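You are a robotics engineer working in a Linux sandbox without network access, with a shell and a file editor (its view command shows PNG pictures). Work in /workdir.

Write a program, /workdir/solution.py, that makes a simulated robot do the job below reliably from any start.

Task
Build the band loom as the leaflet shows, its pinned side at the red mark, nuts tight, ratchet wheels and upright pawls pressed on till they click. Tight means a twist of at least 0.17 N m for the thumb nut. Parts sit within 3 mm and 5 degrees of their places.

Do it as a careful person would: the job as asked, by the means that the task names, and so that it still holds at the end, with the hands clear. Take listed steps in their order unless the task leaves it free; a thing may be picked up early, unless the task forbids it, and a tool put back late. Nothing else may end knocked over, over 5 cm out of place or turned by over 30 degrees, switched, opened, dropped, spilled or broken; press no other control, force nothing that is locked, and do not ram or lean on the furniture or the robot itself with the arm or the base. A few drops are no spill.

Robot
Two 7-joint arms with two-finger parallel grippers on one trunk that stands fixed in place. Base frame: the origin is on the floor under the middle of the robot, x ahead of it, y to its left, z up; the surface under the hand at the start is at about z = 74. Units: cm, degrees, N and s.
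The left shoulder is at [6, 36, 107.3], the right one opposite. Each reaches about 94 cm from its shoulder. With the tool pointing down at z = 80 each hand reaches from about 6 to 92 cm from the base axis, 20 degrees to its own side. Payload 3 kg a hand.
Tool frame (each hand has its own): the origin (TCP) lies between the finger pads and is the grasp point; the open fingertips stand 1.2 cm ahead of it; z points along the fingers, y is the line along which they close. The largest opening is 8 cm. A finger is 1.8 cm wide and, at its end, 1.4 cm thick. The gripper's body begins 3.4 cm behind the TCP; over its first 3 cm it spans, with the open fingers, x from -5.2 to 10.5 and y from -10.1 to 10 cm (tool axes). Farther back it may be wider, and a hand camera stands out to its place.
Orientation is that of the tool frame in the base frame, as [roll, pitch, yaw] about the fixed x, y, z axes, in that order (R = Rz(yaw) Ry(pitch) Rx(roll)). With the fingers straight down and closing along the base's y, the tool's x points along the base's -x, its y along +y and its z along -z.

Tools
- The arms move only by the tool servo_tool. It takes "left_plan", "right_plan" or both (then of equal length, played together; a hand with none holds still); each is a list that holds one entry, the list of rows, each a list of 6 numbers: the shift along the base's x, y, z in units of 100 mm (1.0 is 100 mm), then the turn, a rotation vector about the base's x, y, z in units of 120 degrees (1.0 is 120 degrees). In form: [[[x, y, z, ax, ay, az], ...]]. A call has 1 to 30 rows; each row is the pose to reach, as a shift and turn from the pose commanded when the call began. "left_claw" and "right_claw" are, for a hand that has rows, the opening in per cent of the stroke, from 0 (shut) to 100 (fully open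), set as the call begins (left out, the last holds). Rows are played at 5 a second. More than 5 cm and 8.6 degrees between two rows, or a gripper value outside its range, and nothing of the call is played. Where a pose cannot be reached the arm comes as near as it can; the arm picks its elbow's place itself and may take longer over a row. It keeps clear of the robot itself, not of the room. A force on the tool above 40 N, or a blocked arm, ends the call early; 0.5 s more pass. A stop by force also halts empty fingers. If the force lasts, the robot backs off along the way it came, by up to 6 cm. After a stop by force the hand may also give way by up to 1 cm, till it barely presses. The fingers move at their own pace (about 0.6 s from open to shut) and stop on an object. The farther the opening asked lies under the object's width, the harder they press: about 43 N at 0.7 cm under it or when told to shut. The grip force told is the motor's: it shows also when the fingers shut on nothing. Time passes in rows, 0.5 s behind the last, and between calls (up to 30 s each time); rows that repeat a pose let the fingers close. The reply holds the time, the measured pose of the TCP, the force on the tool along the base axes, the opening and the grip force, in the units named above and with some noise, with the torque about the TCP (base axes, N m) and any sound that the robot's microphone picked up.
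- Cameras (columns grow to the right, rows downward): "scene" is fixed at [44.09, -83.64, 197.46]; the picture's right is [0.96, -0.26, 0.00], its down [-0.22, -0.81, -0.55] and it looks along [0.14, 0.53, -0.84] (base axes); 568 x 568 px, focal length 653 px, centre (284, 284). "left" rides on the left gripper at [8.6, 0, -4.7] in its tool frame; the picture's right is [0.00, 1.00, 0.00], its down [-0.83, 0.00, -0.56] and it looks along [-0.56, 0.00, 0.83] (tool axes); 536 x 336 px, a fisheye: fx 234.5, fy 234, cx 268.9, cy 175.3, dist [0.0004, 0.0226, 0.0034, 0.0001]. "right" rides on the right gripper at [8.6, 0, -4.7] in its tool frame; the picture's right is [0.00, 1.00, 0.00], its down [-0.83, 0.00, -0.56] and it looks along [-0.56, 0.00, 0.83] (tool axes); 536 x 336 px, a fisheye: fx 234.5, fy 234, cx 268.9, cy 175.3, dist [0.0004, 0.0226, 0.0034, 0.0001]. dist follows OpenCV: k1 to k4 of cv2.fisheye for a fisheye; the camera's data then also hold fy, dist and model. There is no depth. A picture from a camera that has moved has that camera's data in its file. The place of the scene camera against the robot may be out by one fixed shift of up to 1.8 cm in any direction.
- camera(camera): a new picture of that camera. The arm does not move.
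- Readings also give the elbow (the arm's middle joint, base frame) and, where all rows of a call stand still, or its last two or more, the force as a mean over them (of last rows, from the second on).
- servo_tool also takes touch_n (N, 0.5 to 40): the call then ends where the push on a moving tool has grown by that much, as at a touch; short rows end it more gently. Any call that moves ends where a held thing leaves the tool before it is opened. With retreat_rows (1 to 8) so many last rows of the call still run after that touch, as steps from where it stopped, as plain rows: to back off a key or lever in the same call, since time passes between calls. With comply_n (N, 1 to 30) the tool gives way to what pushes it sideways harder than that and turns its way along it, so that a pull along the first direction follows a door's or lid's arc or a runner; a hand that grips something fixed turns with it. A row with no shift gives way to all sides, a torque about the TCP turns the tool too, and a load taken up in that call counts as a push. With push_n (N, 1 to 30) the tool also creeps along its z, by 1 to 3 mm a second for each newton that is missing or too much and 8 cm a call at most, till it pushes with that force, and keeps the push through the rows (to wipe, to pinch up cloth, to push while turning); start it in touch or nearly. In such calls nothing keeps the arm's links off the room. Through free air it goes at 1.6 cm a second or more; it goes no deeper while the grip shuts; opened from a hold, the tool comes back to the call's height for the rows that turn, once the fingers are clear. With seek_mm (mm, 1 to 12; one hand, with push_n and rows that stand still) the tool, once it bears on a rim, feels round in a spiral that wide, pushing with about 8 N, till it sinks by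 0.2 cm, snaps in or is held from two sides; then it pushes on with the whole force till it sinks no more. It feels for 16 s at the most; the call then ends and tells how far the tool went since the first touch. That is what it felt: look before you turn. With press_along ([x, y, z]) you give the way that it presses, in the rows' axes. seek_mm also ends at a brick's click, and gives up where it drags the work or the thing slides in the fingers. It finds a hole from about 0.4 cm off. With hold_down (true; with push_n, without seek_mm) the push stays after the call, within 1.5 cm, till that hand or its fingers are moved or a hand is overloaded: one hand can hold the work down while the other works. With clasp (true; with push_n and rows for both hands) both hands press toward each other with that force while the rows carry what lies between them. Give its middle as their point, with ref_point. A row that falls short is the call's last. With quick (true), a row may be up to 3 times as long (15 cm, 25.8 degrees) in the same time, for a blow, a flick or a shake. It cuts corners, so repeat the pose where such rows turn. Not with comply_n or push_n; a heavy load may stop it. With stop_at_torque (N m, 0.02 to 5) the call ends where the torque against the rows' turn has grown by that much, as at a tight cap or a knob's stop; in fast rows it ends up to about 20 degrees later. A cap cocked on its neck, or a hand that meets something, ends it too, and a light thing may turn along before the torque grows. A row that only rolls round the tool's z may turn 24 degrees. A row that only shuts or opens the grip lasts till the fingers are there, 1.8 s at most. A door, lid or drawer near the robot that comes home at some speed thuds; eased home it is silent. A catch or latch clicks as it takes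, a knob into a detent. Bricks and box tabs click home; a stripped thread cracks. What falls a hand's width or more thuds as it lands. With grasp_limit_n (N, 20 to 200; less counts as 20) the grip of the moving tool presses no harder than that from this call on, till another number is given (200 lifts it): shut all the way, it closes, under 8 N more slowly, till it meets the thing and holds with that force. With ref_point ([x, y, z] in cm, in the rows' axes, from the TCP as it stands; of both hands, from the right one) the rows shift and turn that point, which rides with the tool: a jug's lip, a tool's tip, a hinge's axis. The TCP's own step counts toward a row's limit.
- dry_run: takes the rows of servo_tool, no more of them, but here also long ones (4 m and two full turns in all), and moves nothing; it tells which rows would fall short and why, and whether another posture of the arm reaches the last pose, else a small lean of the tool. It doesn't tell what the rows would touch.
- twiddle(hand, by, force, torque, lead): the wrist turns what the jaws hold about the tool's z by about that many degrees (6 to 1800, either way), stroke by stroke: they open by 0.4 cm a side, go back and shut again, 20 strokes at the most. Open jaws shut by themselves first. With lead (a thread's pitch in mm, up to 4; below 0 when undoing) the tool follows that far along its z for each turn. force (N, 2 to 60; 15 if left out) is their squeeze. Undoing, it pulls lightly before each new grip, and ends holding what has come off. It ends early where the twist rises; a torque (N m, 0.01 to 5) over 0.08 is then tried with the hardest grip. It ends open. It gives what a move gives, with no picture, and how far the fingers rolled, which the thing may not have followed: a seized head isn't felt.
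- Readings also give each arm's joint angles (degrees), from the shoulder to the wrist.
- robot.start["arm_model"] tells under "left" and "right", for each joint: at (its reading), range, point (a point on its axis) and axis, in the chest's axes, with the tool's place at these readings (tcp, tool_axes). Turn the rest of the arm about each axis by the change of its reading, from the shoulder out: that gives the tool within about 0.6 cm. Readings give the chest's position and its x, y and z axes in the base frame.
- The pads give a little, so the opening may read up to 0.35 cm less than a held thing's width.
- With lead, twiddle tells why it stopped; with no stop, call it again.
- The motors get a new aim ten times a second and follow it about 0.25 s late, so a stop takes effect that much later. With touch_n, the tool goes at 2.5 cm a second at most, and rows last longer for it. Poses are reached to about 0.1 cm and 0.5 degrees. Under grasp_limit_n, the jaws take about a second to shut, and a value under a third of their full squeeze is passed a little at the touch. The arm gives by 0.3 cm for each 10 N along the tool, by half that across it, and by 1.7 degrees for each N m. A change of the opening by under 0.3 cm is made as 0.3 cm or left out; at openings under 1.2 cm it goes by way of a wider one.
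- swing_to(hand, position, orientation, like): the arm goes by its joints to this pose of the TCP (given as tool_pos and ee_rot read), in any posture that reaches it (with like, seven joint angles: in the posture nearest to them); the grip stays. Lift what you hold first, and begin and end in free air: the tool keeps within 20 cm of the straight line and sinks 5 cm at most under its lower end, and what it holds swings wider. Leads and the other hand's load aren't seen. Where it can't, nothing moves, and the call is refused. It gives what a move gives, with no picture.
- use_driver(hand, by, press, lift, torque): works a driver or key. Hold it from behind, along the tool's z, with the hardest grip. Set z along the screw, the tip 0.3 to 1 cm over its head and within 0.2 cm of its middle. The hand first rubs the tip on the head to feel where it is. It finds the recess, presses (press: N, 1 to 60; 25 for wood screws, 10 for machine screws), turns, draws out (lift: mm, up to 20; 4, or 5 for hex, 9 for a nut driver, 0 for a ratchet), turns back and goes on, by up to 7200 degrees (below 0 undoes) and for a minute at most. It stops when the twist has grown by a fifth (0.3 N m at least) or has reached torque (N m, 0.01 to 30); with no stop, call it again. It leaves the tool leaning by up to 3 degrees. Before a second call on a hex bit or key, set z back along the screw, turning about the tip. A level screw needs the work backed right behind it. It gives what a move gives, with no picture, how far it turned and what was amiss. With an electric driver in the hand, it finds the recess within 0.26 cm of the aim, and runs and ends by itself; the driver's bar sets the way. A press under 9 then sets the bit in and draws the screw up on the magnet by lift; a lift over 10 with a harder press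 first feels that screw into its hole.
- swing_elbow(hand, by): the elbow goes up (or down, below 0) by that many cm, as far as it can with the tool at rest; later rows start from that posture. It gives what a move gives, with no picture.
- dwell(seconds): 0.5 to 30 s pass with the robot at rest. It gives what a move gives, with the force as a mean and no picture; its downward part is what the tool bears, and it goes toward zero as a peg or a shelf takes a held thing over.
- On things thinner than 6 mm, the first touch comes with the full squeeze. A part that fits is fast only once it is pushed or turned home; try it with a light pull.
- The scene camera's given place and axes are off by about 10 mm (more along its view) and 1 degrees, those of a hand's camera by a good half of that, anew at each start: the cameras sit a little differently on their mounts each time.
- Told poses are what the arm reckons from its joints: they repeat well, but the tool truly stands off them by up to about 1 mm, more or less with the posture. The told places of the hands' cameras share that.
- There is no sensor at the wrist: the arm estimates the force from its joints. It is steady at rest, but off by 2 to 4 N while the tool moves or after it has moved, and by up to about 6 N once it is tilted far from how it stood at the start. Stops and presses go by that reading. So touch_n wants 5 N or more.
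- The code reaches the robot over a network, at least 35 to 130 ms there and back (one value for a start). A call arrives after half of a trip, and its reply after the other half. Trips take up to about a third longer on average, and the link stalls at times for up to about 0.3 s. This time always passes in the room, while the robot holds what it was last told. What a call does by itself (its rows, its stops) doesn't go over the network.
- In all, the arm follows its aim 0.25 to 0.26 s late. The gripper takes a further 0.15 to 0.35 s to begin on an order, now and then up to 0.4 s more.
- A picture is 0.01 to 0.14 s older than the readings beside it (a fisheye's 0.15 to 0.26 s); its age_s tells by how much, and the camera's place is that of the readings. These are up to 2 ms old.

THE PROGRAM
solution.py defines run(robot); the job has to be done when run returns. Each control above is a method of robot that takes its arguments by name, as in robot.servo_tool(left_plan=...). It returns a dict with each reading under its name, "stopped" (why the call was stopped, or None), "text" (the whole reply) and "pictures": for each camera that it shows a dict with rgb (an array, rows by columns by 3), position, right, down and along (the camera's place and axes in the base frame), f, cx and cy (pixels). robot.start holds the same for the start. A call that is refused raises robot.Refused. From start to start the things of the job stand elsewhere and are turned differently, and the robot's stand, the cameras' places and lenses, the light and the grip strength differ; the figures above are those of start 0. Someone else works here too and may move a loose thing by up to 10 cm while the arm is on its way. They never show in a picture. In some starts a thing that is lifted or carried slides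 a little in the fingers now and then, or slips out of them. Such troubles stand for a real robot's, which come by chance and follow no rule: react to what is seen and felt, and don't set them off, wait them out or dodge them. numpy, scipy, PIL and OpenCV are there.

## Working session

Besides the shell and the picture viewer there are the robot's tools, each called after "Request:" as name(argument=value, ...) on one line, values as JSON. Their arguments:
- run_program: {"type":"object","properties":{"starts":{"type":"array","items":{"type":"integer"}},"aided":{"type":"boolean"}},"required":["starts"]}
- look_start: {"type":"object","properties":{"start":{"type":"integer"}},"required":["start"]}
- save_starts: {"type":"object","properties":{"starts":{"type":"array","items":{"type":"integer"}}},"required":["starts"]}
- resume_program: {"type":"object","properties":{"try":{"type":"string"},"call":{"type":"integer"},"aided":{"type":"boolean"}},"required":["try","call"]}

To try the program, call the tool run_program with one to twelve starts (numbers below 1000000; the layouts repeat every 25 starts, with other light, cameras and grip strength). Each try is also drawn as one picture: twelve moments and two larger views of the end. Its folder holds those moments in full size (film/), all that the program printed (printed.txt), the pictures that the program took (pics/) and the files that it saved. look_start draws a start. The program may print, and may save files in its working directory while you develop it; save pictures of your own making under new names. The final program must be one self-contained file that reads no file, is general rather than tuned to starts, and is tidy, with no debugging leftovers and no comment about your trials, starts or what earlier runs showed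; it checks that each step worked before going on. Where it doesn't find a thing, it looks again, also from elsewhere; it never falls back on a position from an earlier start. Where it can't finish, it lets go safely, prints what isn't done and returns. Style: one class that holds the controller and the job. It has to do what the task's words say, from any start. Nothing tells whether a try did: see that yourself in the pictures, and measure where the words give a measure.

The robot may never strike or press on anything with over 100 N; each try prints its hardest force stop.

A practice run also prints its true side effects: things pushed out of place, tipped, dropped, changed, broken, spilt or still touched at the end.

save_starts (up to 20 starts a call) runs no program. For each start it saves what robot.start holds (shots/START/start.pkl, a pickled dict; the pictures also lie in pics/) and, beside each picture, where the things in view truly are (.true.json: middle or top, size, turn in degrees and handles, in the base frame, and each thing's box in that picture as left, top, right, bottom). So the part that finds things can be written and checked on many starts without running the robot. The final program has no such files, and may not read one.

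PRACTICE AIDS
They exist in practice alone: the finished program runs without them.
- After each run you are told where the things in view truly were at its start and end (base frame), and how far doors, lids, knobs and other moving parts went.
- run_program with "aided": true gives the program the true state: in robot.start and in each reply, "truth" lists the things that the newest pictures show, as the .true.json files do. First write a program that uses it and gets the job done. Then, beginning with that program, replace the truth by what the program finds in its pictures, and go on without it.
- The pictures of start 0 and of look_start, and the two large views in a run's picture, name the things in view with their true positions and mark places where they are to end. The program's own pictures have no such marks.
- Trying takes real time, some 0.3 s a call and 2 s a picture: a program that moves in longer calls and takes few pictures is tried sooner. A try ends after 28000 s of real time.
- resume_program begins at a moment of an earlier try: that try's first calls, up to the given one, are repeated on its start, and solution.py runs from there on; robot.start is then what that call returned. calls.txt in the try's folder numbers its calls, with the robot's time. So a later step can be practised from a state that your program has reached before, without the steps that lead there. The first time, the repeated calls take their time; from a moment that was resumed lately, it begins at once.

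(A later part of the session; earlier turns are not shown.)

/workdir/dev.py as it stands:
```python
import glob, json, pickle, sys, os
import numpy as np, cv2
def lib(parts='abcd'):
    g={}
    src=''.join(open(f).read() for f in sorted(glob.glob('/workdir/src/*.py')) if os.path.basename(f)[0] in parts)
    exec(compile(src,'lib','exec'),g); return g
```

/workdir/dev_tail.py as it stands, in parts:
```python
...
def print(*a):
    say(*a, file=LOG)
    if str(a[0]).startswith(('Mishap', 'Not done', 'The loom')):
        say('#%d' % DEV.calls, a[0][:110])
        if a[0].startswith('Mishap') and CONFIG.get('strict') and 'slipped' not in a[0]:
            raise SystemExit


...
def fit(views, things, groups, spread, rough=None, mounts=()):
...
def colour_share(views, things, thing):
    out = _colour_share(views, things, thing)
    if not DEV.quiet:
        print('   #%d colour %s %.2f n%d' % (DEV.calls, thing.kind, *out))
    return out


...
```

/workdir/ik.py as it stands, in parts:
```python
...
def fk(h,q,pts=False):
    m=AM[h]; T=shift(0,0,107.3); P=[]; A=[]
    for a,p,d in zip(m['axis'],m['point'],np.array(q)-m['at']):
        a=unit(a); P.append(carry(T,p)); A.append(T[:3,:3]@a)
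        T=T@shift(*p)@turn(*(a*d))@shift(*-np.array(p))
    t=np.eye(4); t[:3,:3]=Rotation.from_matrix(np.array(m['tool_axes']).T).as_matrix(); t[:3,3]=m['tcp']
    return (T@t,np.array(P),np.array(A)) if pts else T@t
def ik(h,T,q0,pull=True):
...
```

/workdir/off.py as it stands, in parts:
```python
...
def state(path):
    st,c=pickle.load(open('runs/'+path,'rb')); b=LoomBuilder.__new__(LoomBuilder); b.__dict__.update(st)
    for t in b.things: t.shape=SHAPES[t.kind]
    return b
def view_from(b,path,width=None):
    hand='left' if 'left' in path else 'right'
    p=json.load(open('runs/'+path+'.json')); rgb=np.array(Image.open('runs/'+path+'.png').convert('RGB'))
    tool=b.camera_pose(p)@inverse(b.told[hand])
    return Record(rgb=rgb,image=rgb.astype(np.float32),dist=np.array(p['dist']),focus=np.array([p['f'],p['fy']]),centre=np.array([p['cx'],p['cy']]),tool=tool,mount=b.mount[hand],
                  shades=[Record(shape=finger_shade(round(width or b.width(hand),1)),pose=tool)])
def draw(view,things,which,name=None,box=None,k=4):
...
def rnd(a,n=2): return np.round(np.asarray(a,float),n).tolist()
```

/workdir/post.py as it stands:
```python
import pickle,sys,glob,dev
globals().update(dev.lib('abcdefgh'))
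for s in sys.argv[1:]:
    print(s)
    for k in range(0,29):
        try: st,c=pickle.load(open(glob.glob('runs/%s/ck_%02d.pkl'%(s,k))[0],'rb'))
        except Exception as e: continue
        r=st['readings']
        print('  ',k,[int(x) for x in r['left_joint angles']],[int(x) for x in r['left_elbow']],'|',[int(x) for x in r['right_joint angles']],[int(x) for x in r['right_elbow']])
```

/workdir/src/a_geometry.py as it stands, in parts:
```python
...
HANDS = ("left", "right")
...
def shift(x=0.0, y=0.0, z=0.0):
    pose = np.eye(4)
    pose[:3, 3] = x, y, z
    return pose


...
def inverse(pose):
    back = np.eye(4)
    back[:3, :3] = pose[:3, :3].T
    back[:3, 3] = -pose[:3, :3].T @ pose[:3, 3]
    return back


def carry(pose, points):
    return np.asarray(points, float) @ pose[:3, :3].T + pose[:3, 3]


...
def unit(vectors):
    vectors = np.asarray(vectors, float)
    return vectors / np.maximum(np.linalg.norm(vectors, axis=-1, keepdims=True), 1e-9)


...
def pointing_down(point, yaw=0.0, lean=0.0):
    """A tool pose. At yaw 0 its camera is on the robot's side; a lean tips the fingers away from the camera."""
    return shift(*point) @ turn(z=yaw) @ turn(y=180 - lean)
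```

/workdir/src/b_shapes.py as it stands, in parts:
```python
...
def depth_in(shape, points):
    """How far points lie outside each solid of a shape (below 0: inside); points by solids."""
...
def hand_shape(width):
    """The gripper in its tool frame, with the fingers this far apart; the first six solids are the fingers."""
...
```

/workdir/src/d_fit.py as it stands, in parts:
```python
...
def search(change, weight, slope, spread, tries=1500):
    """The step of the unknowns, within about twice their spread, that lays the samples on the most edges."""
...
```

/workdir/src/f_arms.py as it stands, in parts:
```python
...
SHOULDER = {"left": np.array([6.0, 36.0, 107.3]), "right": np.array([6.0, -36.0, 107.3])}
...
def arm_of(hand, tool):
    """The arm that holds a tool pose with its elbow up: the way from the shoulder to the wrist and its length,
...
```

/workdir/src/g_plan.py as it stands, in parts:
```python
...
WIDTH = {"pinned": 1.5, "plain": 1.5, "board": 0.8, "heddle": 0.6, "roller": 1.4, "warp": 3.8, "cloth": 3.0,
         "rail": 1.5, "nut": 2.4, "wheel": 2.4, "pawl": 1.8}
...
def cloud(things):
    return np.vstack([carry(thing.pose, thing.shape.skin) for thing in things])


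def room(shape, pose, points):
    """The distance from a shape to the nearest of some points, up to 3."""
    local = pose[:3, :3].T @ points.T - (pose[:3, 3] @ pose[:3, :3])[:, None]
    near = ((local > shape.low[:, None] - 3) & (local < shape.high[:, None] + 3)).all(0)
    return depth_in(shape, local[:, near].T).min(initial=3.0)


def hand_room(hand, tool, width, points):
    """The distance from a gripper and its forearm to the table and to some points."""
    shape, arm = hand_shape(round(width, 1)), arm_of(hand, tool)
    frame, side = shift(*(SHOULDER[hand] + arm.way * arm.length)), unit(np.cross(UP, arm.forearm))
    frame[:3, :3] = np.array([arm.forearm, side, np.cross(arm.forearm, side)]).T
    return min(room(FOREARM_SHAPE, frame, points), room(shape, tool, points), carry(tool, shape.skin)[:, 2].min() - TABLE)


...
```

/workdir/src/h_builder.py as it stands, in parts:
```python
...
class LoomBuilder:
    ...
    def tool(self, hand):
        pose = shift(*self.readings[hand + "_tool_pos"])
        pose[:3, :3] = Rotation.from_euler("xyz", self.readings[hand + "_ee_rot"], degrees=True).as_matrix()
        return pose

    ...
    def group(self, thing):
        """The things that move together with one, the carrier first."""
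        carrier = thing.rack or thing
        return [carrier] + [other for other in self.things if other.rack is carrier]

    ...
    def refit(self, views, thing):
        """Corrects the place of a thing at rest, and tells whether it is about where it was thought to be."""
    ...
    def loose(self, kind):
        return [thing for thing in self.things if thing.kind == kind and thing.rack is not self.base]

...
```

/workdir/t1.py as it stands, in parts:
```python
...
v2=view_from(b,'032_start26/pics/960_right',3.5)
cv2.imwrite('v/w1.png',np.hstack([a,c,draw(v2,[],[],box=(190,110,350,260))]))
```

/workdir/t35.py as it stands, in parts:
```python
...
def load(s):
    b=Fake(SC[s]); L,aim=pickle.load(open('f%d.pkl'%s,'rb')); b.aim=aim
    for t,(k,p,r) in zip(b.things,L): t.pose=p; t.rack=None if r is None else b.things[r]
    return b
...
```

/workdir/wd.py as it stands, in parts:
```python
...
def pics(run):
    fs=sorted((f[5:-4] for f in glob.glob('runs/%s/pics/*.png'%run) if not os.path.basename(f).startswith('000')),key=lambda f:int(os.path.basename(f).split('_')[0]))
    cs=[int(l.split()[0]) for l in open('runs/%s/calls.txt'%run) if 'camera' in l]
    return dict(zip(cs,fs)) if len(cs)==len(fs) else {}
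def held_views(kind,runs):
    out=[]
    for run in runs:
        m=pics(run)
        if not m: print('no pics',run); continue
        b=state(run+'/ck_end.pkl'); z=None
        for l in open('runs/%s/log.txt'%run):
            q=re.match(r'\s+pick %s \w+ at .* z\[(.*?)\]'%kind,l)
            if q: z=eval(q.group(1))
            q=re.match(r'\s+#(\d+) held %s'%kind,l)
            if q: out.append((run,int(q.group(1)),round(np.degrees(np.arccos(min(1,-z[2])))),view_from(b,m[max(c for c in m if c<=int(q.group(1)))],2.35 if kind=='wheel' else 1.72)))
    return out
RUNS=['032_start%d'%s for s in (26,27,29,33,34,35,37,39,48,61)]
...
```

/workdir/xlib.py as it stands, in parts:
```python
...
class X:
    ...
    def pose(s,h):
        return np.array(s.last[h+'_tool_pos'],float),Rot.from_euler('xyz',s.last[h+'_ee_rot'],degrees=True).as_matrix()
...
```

```bash
cd /workdir && python3 - <<E
import pickle,glob,dev
globals().update(dev.lib('ab'))
for f in sorted(glob.glob('runs/0*/ck_rec*.pkl')+glob.glob('runs/0*/ck_fail.pkl')):
    try: st=pickle.load(open(f,'rb'))[0]; r=st['readings']
    except Exception as e: continue
    o=['%s %.1f w%.2f'%(h[0],r[h+'_grasp_force'],r[h+'_width']) for h in HANDS if r[h+'_grasp_force']>3]
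    if o: print(f[5:],o)
E
grep -h -m2 -i "grasp_force\|grip" runs/00*/printed.txt 2>/dev/null | head -5
```

```text
011_start0/ck_fail.pkl ['r 42.7 w0.73']
027_start5/ck_fail.pkl ['l 33.0 w0.00']
032_start26/ck_rec36.pkl ['l 18.8 w0.00']
032_start26/ck_rec793.pkl ['l 24.3 w2.39']
032_start26/ck_rec912.pkl ['l 23.9 w1.44', 'r 23.8 w2.32']
032_start26/ck_rec919.pkl ['r 23.7 w2.32']
032_start29/ck_rec295.pkl ['l 24.0 w0.00']
032_start29/ck_rec338.pkl ['l 40.9 w1.40']
032_start29/ck_rec773.pkl ['r 41.3 w2.22']
032_start29/ck_rec775.pkl ['r 40.7 w2.22']
032_start29/ck_rec806.pkl ['l 41.2 w1.40', 'r 41.2 w2.22']
032_start29/ck_rec813.pkl ['r 41.3 w2.22']
032_start35/ck_rec1027.pkl ['l 34.9 w1.71']
032_start35/ck_rec1063.pkl ['l 35.3 w1.71']
032_start35/ck_rec918.pkl ['l 35.4 w1.71']
032_start35/ck_rec954.pkl ['l 35.5 w1.71']
032_start35/ck_rec990.pkl ['l 35.3 w1.71']
032_start37/ck_rec1014.pkl ['l 27.4 w1.71', 'r 27.5 w1.44']
032_start37/ck_rec1055.pkl ['l 20.9 w0.00', 'r 27.0 w1.44']
032_start37/ck_rec309.pkl ['l 16.1 w0.00']
032_start37/ck_rec917.pkl ['l 26.7 w1.71', 'r 26.7 w1.44']
032_start37/ck_rec966.pkl ['l 20.2 w0.00']
032_start38/ck_rec185.pkl ['r 32.4 w0.73']
032_start38/ck_rec53.pkl ['l 16.7 w0.00']
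032_start38/ck_rec779.pkl ['r 31.9 w2.27']
032_start38/ck_rec781.pkl ['r 32.1 w2.27']
032_start38/ck_rec782.pkl ['r 32.1 w2.27']
032_start38/ck_rec783.pkl ['r 32.1 w2.27']
032_start38/ck_rec784.pkl ['r 32.1 w2.27']
032_start39/ck_rec1038.pkl ['l 26.0 w1.71', 'r 26.1 w1.44']
032_start39/ck_rec147.pkl ['r 25.1 w0.75']
032_start39/ck_rec190.pkl ['l 20.5 w0.00']
032_start39/ck_rec225.pkl ['l 20.2 w0.00']
032_start39/ck_rec360.pkl ['r 25.6 w3.69']
032_start39/ck_rec853.pkl ['r 18.5 w0.00']
032_start40/ck_rec198.pkl ['l 19.5 w0.00']
left_grasp_force: 0.0
right_grasp_force: 0.1
```

```bash
cd /workdir && cat > t7.py <<'E'
from ik import *
DOWN,AH=[-6,-18,-6,140,-3,58,-10],[45,5,0,145,-130,68,-18]
def show(h,A,B):
    sg=np.array([1,1,1,1,1,1,1]) if h=='right' else np.array([-1,1,-1,1,-1,1,-1])
    q0,e0,m0,_=ik(h,A,DOWN); res=[]
    for like in (np.array(AH),np.array(AH)*(-1,1,-1,1,-1,1,-1)):
        q1,e1,m1,P=ik(h,B,like)
        path=[fk(h,q0+(q1-q0)*s) for s in np.linspace(0,1,9)]
        low=min(carry(T,hand_shape(2.0).skin)[:,2].min() for T in path)
        print(h,A[:3,3],B[:3,3],q0.round().astype(int).tolist(),q1.round().astype(int).tolist(),'e%.1f m%.0f low%.0f'%(e1,m1,low)); print('    ',[T[:3,3].round().astype(int).tolist() for T in path])
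for h,s in (('right',-1),('left',1)):
    show(h,pointing_down((48,47*s,105)),pointing_down((54,8*s,104),180,-90))
    show(h,pointing_down((72,30*s,105)),pointing_down((74,14*s,104),180,-90))
    show(h,pointing_down((70,30*s,100)),pointing_down((72,20*s,100),180,-90))
E
python3 t7.py; python3 post.py 032_start33 | tail -4; python3 - <<E
import pickle,glob,dev
globals().update(dev.lib('ab'))
for f in ('032_start26/ck_rec912','032_start29/ck_rec806','032_start37/ck_rec1014','032_start39/ck_rec1038','032_start35/ck_rec918'):
    r=pickle.load(open('runs/'+f+'.pkl','rb'))[0]['readings']
    for h in HANDS:
        if abs(r[h+'_ee_rot'][1])>60: print(h,r[h+'_tool_pos'],r[h+'_joint angles'],r[h+'_elbow'])
E
```

```text
right [ 48. -47. 105.] [ 54.  -8. 104.] [-7, -18, -8, 141, -3, 57, -12] [43, 0, -1, 146, -133, 65, -25] e0.0 m28 low98
     [[48, -47, 105], [48, -45, 103], [49, -44, 102], [51, -41, 102], [53, -38, 103], [55, -32, 103], [57, -25, 104], [56, -17, 104], [54, -8, 104]]
right [ 48. -47. 105.] [ 54.  -8. 104.] [-7, -18, -8, 141, -3, 57, -12] [28, -6, 15, 161, 164, 71, -17] e64.8 m0 low93
     [[48, -47, 105], [48, -37, 102], [47, -27, 101], [45, -19, 101], [43, -12, 102], [42, -6, 103], [41, -2, 103], [40, 0, 103], [39, 1, 101]]
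right [ 72. -30. 105.] [ 74. -14. 104.] [3, 21, 2, 93, -1, 66, 6] [51, 23, -31, 115, -149, 45, -11] e0.0 m15 low98
     [[72, -30, 105], [72, -32, 104], [73, -33, 104], [74, -33, 105], [76, -31, 106], [77, -28, 106], [77, -23, 106], [76, -19, 106], [74, -14, 104]]
right [ 72. -30. 105.] [ 74. -14. 104.] [3, 21, 2, 93, -1, 66, 6] [-52, 99, 90, 121, 164, 68, -96] e11.0 m0 low77
     [[72, -30, 105], [68, -21, 93], [63, -12, 88], [60, -4, 87], [60, 0, 90], [63, 1, 95], [67, -1, 100], [71, -7, 104], [74, -14, 107]]
right [ 70. -30. 100.] [ 72. -20. 100.] [3, 20, 2, 102, -1, 58, 6] [55, 24, -39, 123, -156, 50, 0] e0.0 m8 low92
     [[70, -30, 100], [69, -33, 98], [70, -35, 98], [71, -35, 98], [72, -34, 99], [73, -32, 101], [74, -29, 101], [73, -24, 101], [72, -20, 100]]
right [ 70. -30. 100.] [ 72. -20. 100.] [3, 20, 2, 102, -1, 58, 6] [-63, 99, 84, 127, 164, 64, -91] e5.9 m0 low72
     [[70, -30, 100], [65, -23, 89], [61, -16, 82], [58, -10, 81], [58, -6, 83], [61, -5, 88], [65, -7, 93], [69, -13, 97], [72, -20, 102]]
left [ 48.  47. 105.] [ 54.   8. 104.] [-7, -18, -8, 141, -3, 57, -12] [42, 0, -1, 146, -133, 65, -25] e0.0 m28 low98
     [[48, 47, 105], [48, 45, 103], [49, 44, 102], [51, 41, 102], [53, 38, 103], [55, 32, 103], [57, 25, 104], [56, 17, 104], [54, 8, 104]]
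left [ 48.  47. 105.] [ 54.   8. 104.] [-7, -18, -8, 141, -3, 57, -12] [29, -6, 15, 161, 164, 71, -17] e64.8 m0 low92
     [[48, 47, 105], [48, 37, 102], [47, 27, 101], [45, 19, 101], [43, 12, 102], [42, 6, 103], [41, 2, 103], [40, 0, 103], [39, -1, 101]]
left [ 72.  30. 105.] [ 74.  14. 104.] [3, 21, 2, 93, -1, 66, 6] [51, 23, -31, 115, -149, 45, -11] e0.0 m15 low98
     [[72, 30, 105], [72, 32, 104], [73, 33, 104], [74, 33, 105], [76, 31, 106], [77, 28, 106], [77, 23, 106], [76, 19, 106], [74, 14, 104]]
left [ 72.  30. 105.] [ 74.  14. 104.] [3, 21, 2, 93, -1, 66, 6] [-52, 99, 90, 121, 164, 68, -96] e11.0 m0 low76
     [[72, 30, 105], [68, 21, 93], [63, 12, 88], [60, 4, 87], [60, 0, 90], [63, -1, 95], [67, 1, 100], [71, 7, 104], [74, 14, 107]]
left [ 70.  30. 100.] [ 72.  20. 100.] [3, 20, 2, 102, -1, 58, 6] [55, 24, -39, 123, -156, 50, 0] e0.0 m8 low92
     [[70, 30, 100], [69, 33, 98], [70, 35, 98], [71, 35, 98], [72, 34, 99], [73, 32, 101], [74, 29, 101], [73, 24, 101], [72, 20, 100]]
left [ 70.  30. 100.] [ 72.  20. 100.] [3, 20, 2, 102, -1, 58, 6] [-63, 99, 84, 127, 164, 64, -91] e5.9 m0 low71
     [[70, 30, 100], [65, 23, 89], [61, 16, 82], [58, 10, 81], [58, 6, 83], [61, 5, 88], [65, 7, 93], [69, 13, 97], [72, 20, 102]]
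   25 [-80, -48, 102, 121, 56, 61, -105] [9, 10, 126] | [21, -22, -34, 141, -14, 58, -2] [2, -42, 139]
   26 [-7, -18, -7, 141, -2, 56, -12] [3, 36, 139] | [-6, -18, -8, 141, -2, 56, -12] [3, -36, 139]
   27 [-7, -18, -6, 141, -3, 56, -11] [3, 36, 139] | [-4, -18, -9, 141, -3, 56, -11] [3, -37, 139]
   28 [-6, -18, -8, 141, -2, 56, -12] [3, 37, 139] | [-6, -18, -8, 141, -3, 56, -10] [3, -36, 139]
right [49.27, -10.65, 83.82] [31.1, 31.7, 15.5, 146.2, -134.2, 93.8, -7.9] [24.9, -22.1, 130.0]
right [49.26, -0.96, 83.73] [39.3, 36.2, 15.9, 134.4, -128.2, 91.0, -13.8] [24.0, -18.4, 128.11]
left [51.25, -22.69, 80.04] [57.6, 61.6, 10.1, 86.7, -118.5, 82.5, -32.3] [21.69, 8.51, 115.2]
left [51.56, -9.73, 79.98] [43.4, 48.9, 15.5, 115.3, -132.1, 86.9, -22.1] [25.59, 14.5, 122.09]
left [56.74, -14.93, 80.23] [43.2, 57.2, 16.4, 97.5, -129.3, 84.0, -29.2] [26.9, 13.2, 117.8]
```

```bash
cd /workdir && cat runs/032_start*/log.txt | grep -B1 " colour " | grep -v "^--" | paste - - | awk '/best/{for(i=1;i<=NF;i++){if($i=="share")s=$(i+1); if($i=="colour"){k=$(i+1);c=$(i+2)}}; if(c<0.5) print k,s,c}' | sort | uniq -c | sort -k2,2 -k4,4n | head -40; grep -n -A3 "FIND PART heddle" runs/032_start40/log.txt | head; grep -E "pick heddle|Mishap|stop=stopped" runs/032_start40/log.txt | tail -22 | cut -c1-220
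```

```text
      1 base 0.90 0.47
      1 heddle 0.80 0.04
      2 heddle 0.80 0.05
      2 heddle 0.82 0.05
      1 heddle 0.83 0.10
      1 heddle 0.81 0.14
      1 rail 0.78 0.25
      1 rail 0.80 0.25
      1 rail 0.81 0.25
      1 rail 0.79 0.26
      2 rail 0.80 0.26
      1 rail 0.92 0.38
      1 rail 0.76 0.46
      1 rail 0.81 0.46
108:   FIND PART heddle [68.42, 29.32, 74.0] rpy [0.0, 0.0, -73.9]
109-   #217 fallen heddle share 0.97 from [68.28, 29.67, 76.43] rpy [99.0, -87.3, -173.7] to [68.3, 29.71, 76.59] rpy [-166.9, 89.9, -60.7]
110-   #217 colour heddle 0.92 n2628
111-   FIND AGAIN base
--
127:   FIND PART heddle [72.0, 0.0, 74.0] rpy [-0.0, 0.0, -0.0]
128-   #264 fallen heddle share 0.96 from [73.06, -0.23, 74.37] rpy [96.4, -87.3, 83.6] to [73.15, -0.09, 74.43] rpy [65.8, -89.9, 114.2]
129-   #264 colour heddle 0.94 n2612
130-   pick heddle right at [83.5, -0.1, 75.8] z[0.67, -0.0, -0.74] w7.7 cost 6.5 -> [60.0, -11.0, 90.4]
--
   #669 servo_tool {} stop=stopped in row 1 (right hand): the arm was blocked; the commanded pose r p[81.59, -0.18, 79.5] F[1.8, -1.9, -1.2] w8.00
   pick heddle right at [83.5, -0.1, 75.8] z[0.67, 0.0, -0.74] w7.7 cost 6.5 -> [60.0, -11.0, 90.4]
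   #696 servo_tool {'touch_n': 9} stop=stopped in row 3 (right hand): the arm was blocked (forearm on somethi r p[81.2, 0.03, 78.54] F[1.6, -1.6, -0.4] w8.00
   pick heddle right at [83.5, -0.1, 75.8] z[0.67, -0.0, -0.74] w7.7 cost 6.5 -> [60.0, -11.0, 90.4]
   #723 servo_tool {'right_claw': 100.0} stop=stopped in row 2 (right hand): the arm was blocked; the commanded pose r p[80.67, -0.19, 78.57] F[1.6, -1.4, 0.0] w8.00
   #724 servo_tool {'touch_n': 9} stop=stopped in row 3 (right hand): the arm was blocked; the commanded pose r p[81.08, -0.23, 78.31] F[1.4, -1.6, 0.7] w8.00
   pick heddle right at [83.5, -0.1, 75.8] z[0.67, 0.0, -0.74] w7.7 cost 6.5 -> [60.0, -11.0, 90.4]
   #752 servo_tool {'touch_n': 9} stop=stopped in row 3 (right hand): the arm was blocked (forearm on somethi r p[81.28, -0.15, 78.4] F[2.5, -2.2, 0.5] w8.00
   pick heddle right at [83.4, -0.1, 75.8] z[0.67, 0.0, -0.74] w7.7 cost 6.5 -> [60.0, -11.0, 90.4]
   #776 servo_tool {'right_claw': 100.0} stop=stopped in row 10 (right hand): the arm was blocked; the commanded pos r p[80.41, -0.09, 79.19] F[1.8, -2.6, -0.2] w8.00
Mishap: the right hand was stopped on its way: stopped in row 10 (right hand): the arm was blocked; the commanded pose is now the measured one.
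   pick heddle right at [83.4, -0.1, 75.8] z[0.67, 0.0, -0.74] w7.7 cost 6.5 -> [60.0, -11.0, 90.4]
   #792 servo_tool {'touch_n': 9} stop=stopped in row 3 (right hand): the arm was blocked (forearm on somethi r p[81.11, -0.01, 78.53] F[1.1, -0.9, 0.6] w8.00
   pick heddle right at [83.5, -0.1, 75.8] z[0.67, 0.0, -0.74] w7.7 cost 6.5 -> [60.0, -11.0, 90.4]
   #820 servo_tool {'touch_n': 9} stop=stopped in row 2 (right hand): the arm was blocked; the commanded pose r p[80.85, -0.09, 78.65] F[1.5, -1.8, -0.1] w8.00
   pick heddle right at [83.4, -0.1, 75.8] z[0.67, -0.0, -0.74] w7.7 cost 6.5 -> [60.0, -11.0, 90.4]
   #848 servo_tool {'touch_n': 9} stop=stopped in row 4 (right hand): the arm was blocked (forearm on somethi r p[81.54, -0.16, 78.59] F[0.9, -0.9, -0.3] w8.00
   pick heddle right at [83.5, -0.1, 75.8] z[0.67, -0.0, -0.74] w7.7 cost 6.5 -> [60.0, -11.0, 90.4]
   #876 servo_tool {'touch_n': 9} stop=stopped in row 4 (right hand): the arm was blocked (forearm on somethi r p[81.64, 0.04, 78.33] F[1.1, -2.6, -1.5] w8.00
   pick heddle right at [83.5, -0.1, 75.8] z[0.67, -0.0, -0.74] w7.7 cost 6.5 -> [60.0, -11.0, 90.4]
   #900 servo_tool {'right_claw': 100.0} stop=stopped in row 9 (right hand): the arm was blocked; the commanded pose r p[80.32, -0.12, 79.51] F[1.5, -1.0, -0.2] w8.00
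Mishap: the right hand was stopped on its way: stopped in row 9 (right hand): the arm was blocked; the commanded pose is now the measured one.
```

```bash
cd /workdir && grep -n -E "colour heddle 0\.[01]" runs/032_start*/log.txt | cut -c1-100; n=$(grep -n -E "colour heddle 0\.[01]" runs/032_start*/log.txt | head -1); f=$(echo $n | cut -d: -f1); l=$(echo $n | cut -d: -f2); sed -n "$((l-4)),$((l+22))p" $f | cut -c1-200; cat > t8.py <<'E'
from off import *
import ik,glob
for f in sorted(glob.glob('runs/032_start40/ck_rec*.pkl'))[1:3]:
    b=state(f[5:]); r=b.readings; T=b.tool('right'); q=r['right_joint angles']
    F,P,A=ik.fk('right',q,True); arm=arm_of('right',T); print(f,q,'elbow',r['right_elbow'],'wrist',rnd(P[4],1),rnd(P[5],1),'j7',rnd(P[6],1),'model',rnd(SHOULDER['right']+arm.way*arm.length,1),rnd(arm.forearm),'true fa',rnd(unit(P[5]-P[3])))
    pts=cloud([t for t in b.things if t.kind!='heddle']); print(hand_room('right',T,8,pts),room(hand_shape(8.0),T,pts)); 
    L=cloud(b.group(b.base)); loc=carry(inverse(T),L); near=np.argsort(np.linalg.norm(L-P[5],axis=1))[:1]; print(rnd(L[near]),np.linalg.norm(L[near]-P[5]),'j6axis',rnd(A[5]), 'tool-local nearest',rnd(loc[np.argmin(depth_in(hand_shape(8.0),loc).min(1))]),rnd(loc[near]))
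E
python3 t8.py
```

```text
runs/032_start35/log.txt:109:   #210 colour heddle 0.10 n394
runs/032_start35/log.txt:116:   #216 colour heddle 0.14 n394
runs/032_start35/log.txt:123:   #222 colour heddle 0.05 n394
runs/032_start35/log.txt:130:   #228 colour heddle 0.04 n394
runs/032_start35/log.txt:137:   #234 colour heddle 0.05 n394
runs/032_start35/log.txt:144:   #240 colour heddle 0.05 n394
runs/032_start35/log.txt:151:   #246 colour heddle 0.05 n394
== 04: call 206 t=405 cpu=43
   step set in heddle
   pick heddle left at [75.1, 29.0, 88.6] z[0.0, -0.0, -1.0] w0.6 cost 0.6 -> [64.8, -9.0, 76.0]
   #210 best43 of 1 (board rack) share 0.83 n214 step [0.06, -0.07, 0.01, 0.04, 0.01, -0.13]
   #210 colour heddle 0.10 n394
   FIND AGAIN heddle
   #213 best44 of 1 (board rack) share 0.82 n174 step [0.24, -0.55, -0.01, 0.03, -0.01, 0.17]
   #213 colour heddle 0.82 n394
   found heddle moved [0.1, -0.1, -0.0, 0.1, 0.0, -0.2]
   pick heddle left at [75.1, 28.8, 88.5] z[0.0, 0.0, -1.0] w0.6 cost 0.6 -> [64.8, -9.0, 76.0]
   #216 best45 of 1 (board rack) share 0.81 n223 step [-0.01, 0.07, 0.01, -0.02, 0.02, 0.14]
   #216 colour heddle 0.14 n394
   FIND AGAIN heddle
   #219 best46 of 1 (board rack) share 0.87 n184 step [0.14, 0.17, -0.02, 0.01, -0.01, 0.41]
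   #219 colour heddle 0.89 n394
   found heddle moved [0.0, 0.6, -0.0, -0.0, -0.0, 0.2]
   pick heddle left at [75.1, 29.5, 88.5] z[0.0, 0.0, -1.0] w0.6 cost 0.6 -> [64.8, -9.0, 76.0]
   #222 best47 of 1 (board rack) share 0.82 n201 step [0.0, -0.54, -0.01, 0.03, 0.02, -0.07]
   #222 colour heddle 0.05 n394
   FIND AGAIN heddle
   #225 best48 of 1 (board rack) share 0.86 n183 step [0.18, 0.12, -0.0, -0.0, -0.0, 0.55]
   #225 colour heddle 0.93 n394
   found heddle moved [0.0, -0.0, -0.0, -0.0, 0.0, 0.1]
   pick heddle left at [75.2, 29.4, 88.5] z[0.0, 0.0, -1.0] w0.6 cost 0.6 -> [64.8, -9.0, 76.0]
   #228 best49 of 1 (board rack) share 0.80 n198 step [0.0, -0.5, 0.02, 0.03, 0.01, -0.28]
   #228 colour heddle 0.04 n394
   FIND AGAIN heddle
runs/032_start40/ck_rec432.pkl [35.3, 69.9, -19.7, 42.3, 19.6, 70.1, 35.4] elbow [33.99, -19.59, 110.92] wrist [69.1, -2.9, 105.1] [69.1, -2.9, 105.1] j7 [77.3, 0.3, 94.4] model [69.4, -3.7, 105.2] [0.83, 0.42, -0.36] true fa [0.89, 0.42, -0.15]
2.8641330046628615 2.8641330046628615
[[64.55, 5.18, 87.06]] 20.255039121592855 j6axis [-0.36, 0.93, -0.0] tool-local nearest [13.44, 1.81, -2.62] [[13.56, 1.61, -2.62]]
runs/032_start40/ck_rec444.pkl [36.8, 63.5, -16.3, 72.5, -39.8, 15.1, -105.5] elbow [32.8, -18.78, 114.29] wrist [64.2, -7.3, 93.6] [64.2, -7.3, 93.6] j7 [73.7, 0.4, 87.1] model [65.7, -7.7, 95.0] [0.69, 0.33, -0.65] true fa [0.8, 0.29, -0.53]
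2.6783723291549624 2.6783723291549624
[[64.36, -7.57, 84.6]] 9.048799440593706 j6axis [-0.7, 0.33, -0.63] tool-local nearest [-7.28, -4.16, -16.27] [[-8.14, 8.79, -13.74]]
```

```bash
cd /workdir && cat > t9.py <<'E'
from wd import *
def own(views,things,t):
    p=t.pose.copy(); f=fit(views,things,[[t]],(1e-3,)*6)[0]; t.pose=p; return round(f.share,2),round(f.support)
for run in RUNS+['032_start38']:
    m=pics(run); out=[]
    if not m: continue
    L=open('runs/%s/log.txt'%run).read()
    for k,kind in ((0,'pinned'),(2,'board'),(4,'heddle'),(5,'roller'),(7,'warp')):
        seg=L[L.index('== %02d'%k):]; q=re.search(r'pick %s (\w+) at \[(.*?)\].*\n\s+#(\d+) best'%kind,seg)
        b=state(run+'/ck_%02d.pkl'%k); at=np.array(eval(q.group(2))); c=int(q.group(3))
        t=min(b.loose(kind),key=lambda t:np.linalg.norm(t.pose[:2,3]-at[:2])); v=view_from(b,m[max(x for x in m if x<=c)],WIDTH[kind]+1.1)
        b.refit([v],t); s=own([v],b.things,t); col=colour_share([v],b.things,t)[0]
        t.pose=t.pose@(shift(y=-1.8) if kind=='pinned' else shift(x=1.8)); out.append('%s %s c%.2f (off %s c%.2f)'%(kind[:3],s[0],col,own([v],b.things,t)[0],colour_share([v],b.things,t)[0]))
    print(run[-2:],' | '.join(out))
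E
python3 t9.py
```

```text
26 pin 0.94 c0.86 (off 0.09 c0.36) | boa 0.27 c0.55 (off 0.19 c0.00) | hed 0.31 c0.76 (off 0.13 c0.12) | rol 0.83 c0.96 (off 0.15 c0.00) | war 0.64 c0.81 (off 0.24 c0.39)
27 pin 0.97 c0.85 (off 0.23 c0.17) | boa 0.56 c0.76 (off 0.2 c0.00) | hed 0.46 c0.91 (off 0.23 c0.03) | rol 0.58 c0.95 (off 0.08 c0.00) | war 0.64 c0.76 (off 0.13 c0.20)
29 pin 0.96 c0.91 (off 0.28 c0.04) | boa 0.69 c0.67 (off 0.06 c0.01) | hed 0.43 c0.89 (off 0.11 c0.04) | rol 0.76 c0.94 (off 0.1 c0.00) | war 0.63 c0.77 (off 0.11 c0.21)
33 pin 0.93 c0.84 (off 0.13 c0.09) | boa 0.64 c0.70 (off 0.05 c0.00) | hed 0.56 c0.91 (off 0.17 c0.03) | rol 0.67 c0.96 (off 0.13 c0.00) | war 0.57 c0.76 (off 0.13 c0.20)
34 pin 0.98 c0.89 (off 0.06 c0.19) | boa 0.86 c0.70 (off 0.01 c0.00) | hed 0.31 c0.80 (off 0.11 c0.03) | rol 0.74 c0.94 (off 0.12 c0.00) | war 0.6 c0.74 (off 0.14 c0.24)
35 pin 0.99 c0.89 (off 0.24 c0.03) | boa 0.62 c0.76 (off 0.08 c0.00) | hed 0.19 c0.18 (off 0.17 c0.04) | rol 0.72 c0.94 (off 0.27 c0.00) | war 0.69 c0.76 (off 0.2 c0.20)
37 pin 0.92 c0.84 (off 0.23 c0.19) | boa 0.73 c0.73 (off 0.07 c0.00) | hed 0.22 c0.93 (off 0.1 c0.10) | rol 0.62 c0.95 (off 0.13 c0.00) | war 0.69 c0.76 (off 0.16 c0.24)
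39 pin 0.96 c0.89 (off 0.14 c0.10) | boa 0.32 c0.50 (off 0.12 c0.45) | hed 0.68 c0.87 (off 0.16 c0.03) | rol 0.81 c0.96 (off 0.19 c0.00) | war 0.11 c0.00 (off 0.09 c0.00)
48 pin 0.91 c0.90 (off 0.19 c0.11) | boa 0.88 c0.96 (off 0.07 c0.00) | hed 0.52 c0.81 (off 0.12 c0.03) | rol 0.72 c0.94 (off 0.26 c0.00) | war 0.63 c0.64 (off 0.23 c0.21)
61 pin 0.94 c0.88 (off 0.11 c0.17) | boa 0.82 c0.70 (off 0.09 c0.00) | hed 0.64 c0.78 (off 0.08 c0.03) | rol 0.77 c0.93 (off 0.08 c0.00) | war 0.57 c0.76 (off 0.12 c0.21)
38 pin 0.97 c0.89 (off 0.26 c0.04) | boa 0.21 c0.47 (off 0.12 c0.46) | hed 0.98 c0.90 (off 0.22 c0.05) | rol 0.73 c0.96 (off 0.17 c0.00) | war 0.52 c0.76 (off 0.16 c0.18)
```

```bash
cd /workdir && cat > t10.py <<'E'
from wd import *
ims=[]
for run,c in (('032_start35',210),('032_start37',None),('032_start26',None),('032_start34',None)):
    m=pics(run); L=open('runs/%s/log.txt'%run).read(); seg=L[L.index('== 04'):]; c=int(re.search(r'#(\d+) best',seg).group(1))
    b=state(run+'/ck_04.pkl'); t=b.loose('heddle')[0]; v=view_from(b,m[max(x for x in m if x<=c)],1.7); b.refit([v],t)
    ims.append(draw(v,b.things,b.group(t),box=(130,20,410,300),k=3))
cv2.imwrite('v/w1.png',np.vstack([np.hstack(ims[:2]),np.hstack(ims[2:])]))
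E
python3 t10.py; sed -n 150,175p runs/032_start35/log.txt | cut -c1-170
```

```text
   #246 best55 of 1 (board rack) share 0.80 n197 step [-0.03, -0.52, 0.03, 0.03, -0.0, -0.29]
   #246 colour heddle 0.05 n394
   FIND AGAIN heddle
   #249 best56 of 1 (board rack) share 0.85 n181 step [0.48, -0.14, -0.01, 0.0, 0.01, 0.47]
   #249 colour heddle 0.92 n394
   found heddle moved [0.0, 0.0, -0.0, 0.0, 0.0, 0.0]
   pick heddle left at [75.2, 29.4, 88.5] z[-0.0, 0.0, -1.0] w0.6 cost 0.6 -> [64.8, -9.0, 76.0]
   #252 best57 of 1 (board rack) share 0.75 n211 step [-0.03, 0.09, 0.02, -0.02, -0.01, 0.03]
   #252 colour heddle 0.92 n394
   #255 closed True w0.60
   #259 fit58 (heddle) share 0.87 n119 step [0.08, -0.01, -0.06, -0.06, -0.15, -0.06]
   #259 best59 of 1 (heddle) share 0.95 n131 step [0.09, -0.02, -0.4, -0.1, 0.01, -0.01]
   #259 held heddle [0.08, -0.01, -0.06, -0.06, -0.15, -0.06]
   #259 fit60 base share 0.93 n826 step [-0.12, -0.12, 0.01, -0.01, 0.0, -0.02]
   #260 lined up in 1: miss [0.017, 0.027, 0.038, 0.163, -0.003, -0.091]
   seated heddle off [-0.03, -0.05, -0.12, -0.3, 0.14, 0.09]
   #266 fit61 base share 0.92 n1024 step [-0.01, -0.04, 0.02, 0.0, 0.01, -0.06]
   #266 fit62 heddle share 0.89 n68 step [-0.01, -0.02, 0.1, 0.15, 0.02, -0.05]
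   #266 sits heddle True
== 05: call 266 t=491 cpu=49
   step set in roller
   pick roller right at [72.4, -51.7, 77.7] z[0.0, -0.0, -1.0] w1.4 cost 0.5 -> [64.6, -4.0, 84.0]
   #270 best63 of 1 (cradle) share 0.80 n614 step [-0.03, -0.04, 0.08, 0.03, -0.06, 0.07]
   #270 colour roller 0.94 n353
   #273 closed True w1.26
   #278 fit64 (roller) share 0.66 n62 step [0.03, 0.01, -0.06, -0.0, 0.47, -0.04]
```

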